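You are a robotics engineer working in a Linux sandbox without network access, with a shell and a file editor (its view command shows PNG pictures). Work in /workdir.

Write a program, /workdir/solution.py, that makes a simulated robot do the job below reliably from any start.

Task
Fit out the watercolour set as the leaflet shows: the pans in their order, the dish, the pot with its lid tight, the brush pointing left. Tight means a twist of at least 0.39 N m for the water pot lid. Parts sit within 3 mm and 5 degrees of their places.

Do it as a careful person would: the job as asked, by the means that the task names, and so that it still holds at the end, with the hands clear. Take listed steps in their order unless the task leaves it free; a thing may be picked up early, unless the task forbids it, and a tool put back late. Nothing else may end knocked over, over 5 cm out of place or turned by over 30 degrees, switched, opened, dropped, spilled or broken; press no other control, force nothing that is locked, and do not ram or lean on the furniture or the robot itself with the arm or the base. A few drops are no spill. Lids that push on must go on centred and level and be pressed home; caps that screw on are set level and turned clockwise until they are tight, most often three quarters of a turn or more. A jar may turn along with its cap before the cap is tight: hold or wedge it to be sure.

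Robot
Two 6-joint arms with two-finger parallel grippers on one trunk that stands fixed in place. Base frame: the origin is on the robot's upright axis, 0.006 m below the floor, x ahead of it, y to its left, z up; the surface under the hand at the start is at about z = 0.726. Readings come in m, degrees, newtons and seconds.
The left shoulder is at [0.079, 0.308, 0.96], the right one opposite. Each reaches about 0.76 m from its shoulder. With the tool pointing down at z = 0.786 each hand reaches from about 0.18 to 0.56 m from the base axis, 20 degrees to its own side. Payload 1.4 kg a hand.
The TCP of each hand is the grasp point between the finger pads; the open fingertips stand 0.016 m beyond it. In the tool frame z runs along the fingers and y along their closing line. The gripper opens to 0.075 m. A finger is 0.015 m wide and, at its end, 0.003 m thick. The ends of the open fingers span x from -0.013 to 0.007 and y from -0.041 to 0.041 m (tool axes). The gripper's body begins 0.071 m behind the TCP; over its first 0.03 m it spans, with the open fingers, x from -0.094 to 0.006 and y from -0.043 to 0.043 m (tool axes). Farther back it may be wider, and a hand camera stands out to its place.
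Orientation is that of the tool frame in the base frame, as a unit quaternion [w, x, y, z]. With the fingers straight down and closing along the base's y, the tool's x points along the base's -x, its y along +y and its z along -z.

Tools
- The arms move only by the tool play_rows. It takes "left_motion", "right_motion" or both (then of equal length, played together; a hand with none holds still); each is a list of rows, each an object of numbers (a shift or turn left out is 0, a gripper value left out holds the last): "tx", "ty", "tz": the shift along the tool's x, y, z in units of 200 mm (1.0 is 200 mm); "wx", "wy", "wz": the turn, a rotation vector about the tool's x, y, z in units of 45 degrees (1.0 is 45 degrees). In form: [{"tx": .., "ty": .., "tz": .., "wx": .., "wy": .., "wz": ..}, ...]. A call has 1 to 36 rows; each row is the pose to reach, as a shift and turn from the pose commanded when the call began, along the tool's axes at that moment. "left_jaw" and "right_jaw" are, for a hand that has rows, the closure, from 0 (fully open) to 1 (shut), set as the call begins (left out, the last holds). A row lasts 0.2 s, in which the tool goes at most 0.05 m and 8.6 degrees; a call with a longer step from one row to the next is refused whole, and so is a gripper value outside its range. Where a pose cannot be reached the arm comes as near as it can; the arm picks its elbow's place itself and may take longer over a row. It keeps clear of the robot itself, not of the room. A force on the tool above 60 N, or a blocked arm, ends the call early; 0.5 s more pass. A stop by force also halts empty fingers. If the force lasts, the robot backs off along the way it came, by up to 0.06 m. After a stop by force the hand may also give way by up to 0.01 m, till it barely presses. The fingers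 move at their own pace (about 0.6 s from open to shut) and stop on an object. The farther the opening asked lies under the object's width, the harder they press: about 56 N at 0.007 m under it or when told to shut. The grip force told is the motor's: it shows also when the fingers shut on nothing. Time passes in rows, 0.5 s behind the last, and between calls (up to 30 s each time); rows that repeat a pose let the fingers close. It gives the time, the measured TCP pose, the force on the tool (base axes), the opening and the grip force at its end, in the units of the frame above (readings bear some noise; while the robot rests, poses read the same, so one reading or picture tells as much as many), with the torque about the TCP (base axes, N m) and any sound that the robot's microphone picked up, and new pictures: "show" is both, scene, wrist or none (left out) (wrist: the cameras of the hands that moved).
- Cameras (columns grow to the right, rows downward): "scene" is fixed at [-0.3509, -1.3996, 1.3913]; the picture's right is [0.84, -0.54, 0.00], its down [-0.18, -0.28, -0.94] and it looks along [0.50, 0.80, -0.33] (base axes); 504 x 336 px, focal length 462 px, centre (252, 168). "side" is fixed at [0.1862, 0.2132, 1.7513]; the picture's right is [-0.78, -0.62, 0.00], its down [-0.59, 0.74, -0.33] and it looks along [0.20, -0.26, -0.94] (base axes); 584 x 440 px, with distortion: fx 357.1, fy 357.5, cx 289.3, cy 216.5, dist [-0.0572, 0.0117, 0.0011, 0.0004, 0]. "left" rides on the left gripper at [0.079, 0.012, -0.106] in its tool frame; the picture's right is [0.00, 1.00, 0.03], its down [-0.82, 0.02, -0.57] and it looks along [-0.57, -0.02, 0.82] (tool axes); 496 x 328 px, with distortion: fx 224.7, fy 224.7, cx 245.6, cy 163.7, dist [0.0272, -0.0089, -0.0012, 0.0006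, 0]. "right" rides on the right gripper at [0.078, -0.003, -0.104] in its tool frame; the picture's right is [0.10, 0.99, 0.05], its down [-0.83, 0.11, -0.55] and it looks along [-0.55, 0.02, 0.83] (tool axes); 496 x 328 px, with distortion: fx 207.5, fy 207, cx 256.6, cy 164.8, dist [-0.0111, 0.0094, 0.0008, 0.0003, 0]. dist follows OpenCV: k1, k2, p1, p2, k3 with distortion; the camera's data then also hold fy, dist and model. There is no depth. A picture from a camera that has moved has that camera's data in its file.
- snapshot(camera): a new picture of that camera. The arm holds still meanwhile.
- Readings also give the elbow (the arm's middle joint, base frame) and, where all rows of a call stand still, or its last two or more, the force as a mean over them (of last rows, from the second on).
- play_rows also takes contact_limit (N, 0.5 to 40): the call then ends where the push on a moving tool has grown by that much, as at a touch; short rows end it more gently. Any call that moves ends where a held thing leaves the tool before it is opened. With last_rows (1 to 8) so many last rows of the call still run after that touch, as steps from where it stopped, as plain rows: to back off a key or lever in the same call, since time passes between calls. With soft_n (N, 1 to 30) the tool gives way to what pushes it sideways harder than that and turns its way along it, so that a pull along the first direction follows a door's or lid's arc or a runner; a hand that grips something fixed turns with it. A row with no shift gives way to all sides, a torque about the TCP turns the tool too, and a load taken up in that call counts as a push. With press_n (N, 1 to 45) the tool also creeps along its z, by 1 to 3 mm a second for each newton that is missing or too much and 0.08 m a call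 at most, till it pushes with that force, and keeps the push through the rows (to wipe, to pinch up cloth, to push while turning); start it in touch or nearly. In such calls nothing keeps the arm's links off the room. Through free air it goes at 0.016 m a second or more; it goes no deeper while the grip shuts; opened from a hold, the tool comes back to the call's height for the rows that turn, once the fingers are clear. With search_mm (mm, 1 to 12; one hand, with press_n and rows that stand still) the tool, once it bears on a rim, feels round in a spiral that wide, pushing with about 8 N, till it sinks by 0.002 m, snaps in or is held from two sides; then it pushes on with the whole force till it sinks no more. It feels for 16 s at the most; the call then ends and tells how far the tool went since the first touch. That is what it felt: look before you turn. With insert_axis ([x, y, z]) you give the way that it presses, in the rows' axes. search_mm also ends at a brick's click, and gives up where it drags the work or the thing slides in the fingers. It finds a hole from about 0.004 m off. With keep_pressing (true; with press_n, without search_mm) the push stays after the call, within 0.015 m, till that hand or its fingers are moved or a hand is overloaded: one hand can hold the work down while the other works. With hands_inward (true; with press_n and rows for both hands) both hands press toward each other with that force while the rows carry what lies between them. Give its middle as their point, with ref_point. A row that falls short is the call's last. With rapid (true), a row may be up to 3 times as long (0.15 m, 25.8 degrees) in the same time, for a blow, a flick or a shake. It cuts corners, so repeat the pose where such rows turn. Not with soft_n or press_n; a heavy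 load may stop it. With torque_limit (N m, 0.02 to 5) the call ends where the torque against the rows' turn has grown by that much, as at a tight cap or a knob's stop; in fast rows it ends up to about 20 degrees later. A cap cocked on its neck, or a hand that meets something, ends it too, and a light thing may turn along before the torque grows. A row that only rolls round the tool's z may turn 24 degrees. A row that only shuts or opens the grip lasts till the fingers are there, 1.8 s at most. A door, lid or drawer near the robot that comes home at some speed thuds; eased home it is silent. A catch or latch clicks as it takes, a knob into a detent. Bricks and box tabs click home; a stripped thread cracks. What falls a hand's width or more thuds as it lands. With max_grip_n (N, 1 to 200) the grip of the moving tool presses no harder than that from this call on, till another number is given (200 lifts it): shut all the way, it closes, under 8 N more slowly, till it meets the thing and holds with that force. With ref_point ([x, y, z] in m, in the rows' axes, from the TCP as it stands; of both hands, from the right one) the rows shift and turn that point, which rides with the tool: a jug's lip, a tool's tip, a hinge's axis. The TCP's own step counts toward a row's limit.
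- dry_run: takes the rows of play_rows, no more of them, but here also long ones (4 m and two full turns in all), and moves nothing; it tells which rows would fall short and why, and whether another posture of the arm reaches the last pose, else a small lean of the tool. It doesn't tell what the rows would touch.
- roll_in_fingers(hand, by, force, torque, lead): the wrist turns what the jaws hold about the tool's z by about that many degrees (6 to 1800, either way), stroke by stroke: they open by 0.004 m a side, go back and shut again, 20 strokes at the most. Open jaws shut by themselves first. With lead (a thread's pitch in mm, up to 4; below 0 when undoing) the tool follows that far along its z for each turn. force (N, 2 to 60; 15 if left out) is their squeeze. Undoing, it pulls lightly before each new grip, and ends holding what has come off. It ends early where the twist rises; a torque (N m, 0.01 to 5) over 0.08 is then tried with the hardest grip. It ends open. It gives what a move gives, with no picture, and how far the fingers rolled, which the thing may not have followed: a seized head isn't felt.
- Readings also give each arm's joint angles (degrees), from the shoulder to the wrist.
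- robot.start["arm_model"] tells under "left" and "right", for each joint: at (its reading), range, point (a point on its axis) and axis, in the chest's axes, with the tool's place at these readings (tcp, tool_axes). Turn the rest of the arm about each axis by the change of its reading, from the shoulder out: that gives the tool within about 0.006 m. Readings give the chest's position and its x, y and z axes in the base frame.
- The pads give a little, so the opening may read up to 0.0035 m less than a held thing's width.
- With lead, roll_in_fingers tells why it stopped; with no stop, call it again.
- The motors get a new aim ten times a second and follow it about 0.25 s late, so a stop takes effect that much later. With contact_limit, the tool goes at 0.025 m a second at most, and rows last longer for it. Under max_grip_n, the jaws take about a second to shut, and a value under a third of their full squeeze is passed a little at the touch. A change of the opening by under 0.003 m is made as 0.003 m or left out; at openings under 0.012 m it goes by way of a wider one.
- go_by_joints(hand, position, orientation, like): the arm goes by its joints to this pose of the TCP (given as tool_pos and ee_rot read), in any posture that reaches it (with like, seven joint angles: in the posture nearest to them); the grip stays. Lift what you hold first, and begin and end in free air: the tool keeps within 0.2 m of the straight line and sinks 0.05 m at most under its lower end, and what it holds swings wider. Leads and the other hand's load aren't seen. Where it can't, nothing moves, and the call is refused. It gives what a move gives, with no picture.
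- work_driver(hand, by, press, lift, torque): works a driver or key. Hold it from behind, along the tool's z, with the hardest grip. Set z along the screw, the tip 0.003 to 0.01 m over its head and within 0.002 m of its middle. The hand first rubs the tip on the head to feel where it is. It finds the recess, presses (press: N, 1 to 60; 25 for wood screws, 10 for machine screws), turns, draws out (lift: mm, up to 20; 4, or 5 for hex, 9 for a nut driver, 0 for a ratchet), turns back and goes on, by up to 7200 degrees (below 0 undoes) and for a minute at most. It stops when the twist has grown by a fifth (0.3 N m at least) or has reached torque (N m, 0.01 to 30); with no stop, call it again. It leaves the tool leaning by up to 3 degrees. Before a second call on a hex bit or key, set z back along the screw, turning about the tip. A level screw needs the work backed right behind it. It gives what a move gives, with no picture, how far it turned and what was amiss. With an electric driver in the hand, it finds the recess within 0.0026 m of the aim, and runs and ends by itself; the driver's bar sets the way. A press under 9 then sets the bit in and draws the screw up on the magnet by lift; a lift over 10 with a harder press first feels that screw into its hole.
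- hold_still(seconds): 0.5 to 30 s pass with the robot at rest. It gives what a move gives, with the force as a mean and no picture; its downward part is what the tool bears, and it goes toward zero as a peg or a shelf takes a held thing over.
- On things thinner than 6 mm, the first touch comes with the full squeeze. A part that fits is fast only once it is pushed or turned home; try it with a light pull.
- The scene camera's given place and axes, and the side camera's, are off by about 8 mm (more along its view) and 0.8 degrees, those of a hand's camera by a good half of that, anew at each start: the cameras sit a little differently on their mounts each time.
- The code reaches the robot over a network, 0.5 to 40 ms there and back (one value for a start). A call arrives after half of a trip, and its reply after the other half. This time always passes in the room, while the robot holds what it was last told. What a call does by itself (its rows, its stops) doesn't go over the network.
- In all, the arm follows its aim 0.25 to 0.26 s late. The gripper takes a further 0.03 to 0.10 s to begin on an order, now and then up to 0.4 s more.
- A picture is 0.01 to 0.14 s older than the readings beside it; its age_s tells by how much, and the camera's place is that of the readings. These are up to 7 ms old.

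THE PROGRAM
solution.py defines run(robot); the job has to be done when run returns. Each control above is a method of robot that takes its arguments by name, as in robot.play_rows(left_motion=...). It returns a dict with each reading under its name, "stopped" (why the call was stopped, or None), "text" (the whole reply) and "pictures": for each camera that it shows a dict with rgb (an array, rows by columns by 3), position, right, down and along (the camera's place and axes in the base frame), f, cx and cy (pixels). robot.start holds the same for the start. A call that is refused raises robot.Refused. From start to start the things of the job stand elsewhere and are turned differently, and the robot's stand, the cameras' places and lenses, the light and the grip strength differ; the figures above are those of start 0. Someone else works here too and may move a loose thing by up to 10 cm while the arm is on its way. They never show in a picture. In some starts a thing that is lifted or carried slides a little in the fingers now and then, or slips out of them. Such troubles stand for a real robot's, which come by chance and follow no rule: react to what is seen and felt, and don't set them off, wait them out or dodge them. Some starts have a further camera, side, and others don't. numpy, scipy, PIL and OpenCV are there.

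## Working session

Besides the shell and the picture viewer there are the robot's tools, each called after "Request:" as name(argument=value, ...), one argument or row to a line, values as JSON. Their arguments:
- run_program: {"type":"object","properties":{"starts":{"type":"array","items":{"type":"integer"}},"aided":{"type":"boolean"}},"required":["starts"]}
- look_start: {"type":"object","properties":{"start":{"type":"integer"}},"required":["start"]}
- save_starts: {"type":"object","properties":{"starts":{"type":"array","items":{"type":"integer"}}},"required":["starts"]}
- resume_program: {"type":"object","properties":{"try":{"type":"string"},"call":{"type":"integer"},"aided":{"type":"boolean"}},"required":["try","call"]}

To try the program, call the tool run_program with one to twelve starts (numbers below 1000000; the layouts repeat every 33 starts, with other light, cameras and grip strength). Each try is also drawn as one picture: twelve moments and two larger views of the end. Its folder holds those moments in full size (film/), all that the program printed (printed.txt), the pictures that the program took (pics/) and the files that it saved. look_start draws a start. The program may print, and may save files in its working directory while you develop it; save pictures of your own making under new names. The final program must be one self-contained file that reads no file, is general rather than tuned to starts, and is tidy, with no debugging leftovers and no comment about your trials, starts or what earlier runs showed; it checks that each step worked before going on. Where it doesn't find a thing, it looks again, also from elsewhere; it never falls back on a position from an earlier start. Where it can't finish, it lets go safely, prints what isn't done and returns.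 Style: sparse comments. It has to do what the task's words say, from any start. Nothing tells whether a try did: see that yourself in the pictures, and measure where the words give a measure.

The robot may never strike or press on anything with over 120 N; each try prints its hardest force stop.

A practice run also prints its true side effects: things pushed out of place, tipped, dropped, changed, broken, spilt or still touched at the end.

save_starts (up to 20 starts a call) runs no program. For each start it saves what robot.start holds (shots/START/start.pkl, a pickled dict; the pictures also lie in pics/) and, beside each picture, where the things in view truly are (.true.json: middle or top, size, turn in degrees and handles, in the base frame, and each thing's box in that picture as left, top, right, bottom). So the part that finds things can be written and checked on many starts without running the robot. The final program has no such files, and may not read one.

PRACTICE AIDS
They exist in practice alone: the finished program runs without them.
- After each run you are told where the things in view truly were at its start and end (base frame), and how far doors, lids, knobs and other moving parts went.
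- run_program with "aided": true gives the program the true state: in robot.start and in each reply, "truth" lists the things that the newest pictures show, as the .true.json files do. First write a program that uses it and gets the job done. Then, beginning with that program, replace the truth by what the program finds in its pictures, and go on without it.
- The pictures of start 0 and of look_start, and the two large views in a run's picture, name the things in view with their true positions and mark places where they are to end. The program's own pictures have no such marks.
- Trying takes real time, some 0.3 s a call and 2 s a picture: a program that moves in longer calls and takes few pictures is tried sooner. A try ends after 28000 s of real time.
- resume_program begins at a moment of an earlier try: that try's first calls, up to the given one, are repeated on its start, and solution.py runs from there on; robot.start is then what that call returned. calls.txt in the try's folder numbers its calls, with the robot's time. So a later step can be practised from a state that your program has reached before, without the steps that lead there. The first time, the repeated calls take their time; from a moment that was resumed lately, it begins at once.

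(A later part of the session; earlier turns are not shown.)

View /workdir/dev/a.png

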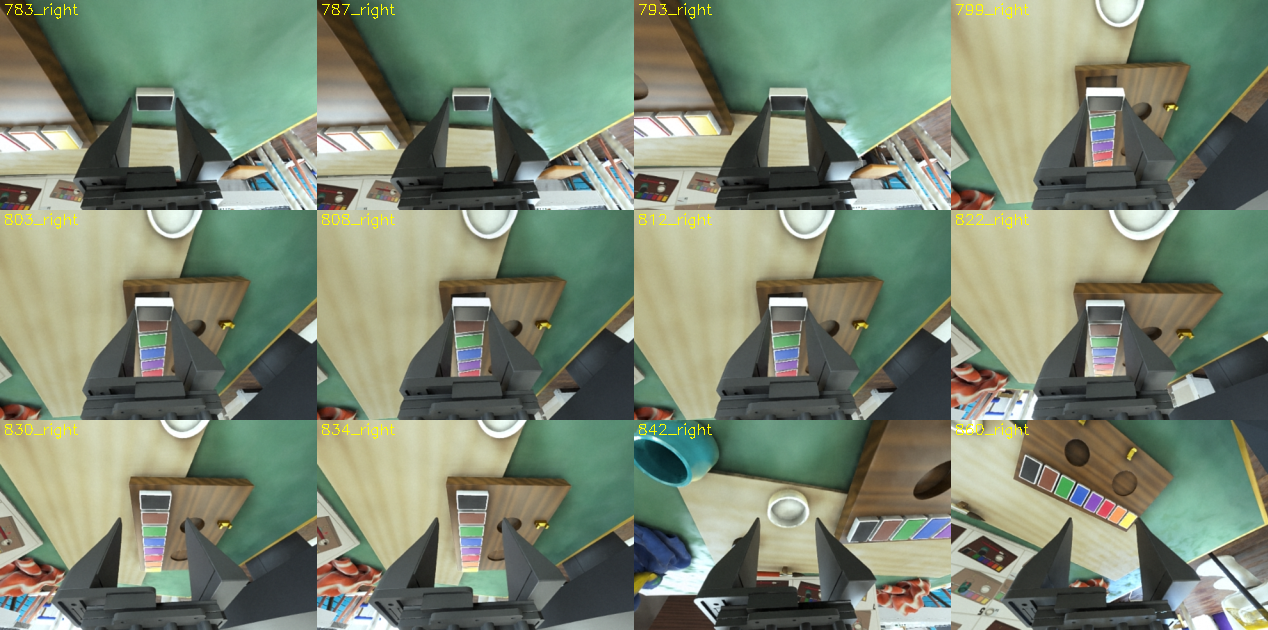

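```bash
cd /workdir && md5sum solution.py dev/solution_v2.py && wc -l solution.py && python -c "import solution; print('run' in dir(solution))" && grep -nE "open\(|imwrite|imread|pickle|\.save\(|truth|np\.load" solution.py | head
```

```text
2467c53e71c3bc34fb60dd7eaefae658  solution.py
2467c53e71c3bc34fb60dd7eaefae658  dev/solution_v2.py
2453 solution.py
True
```

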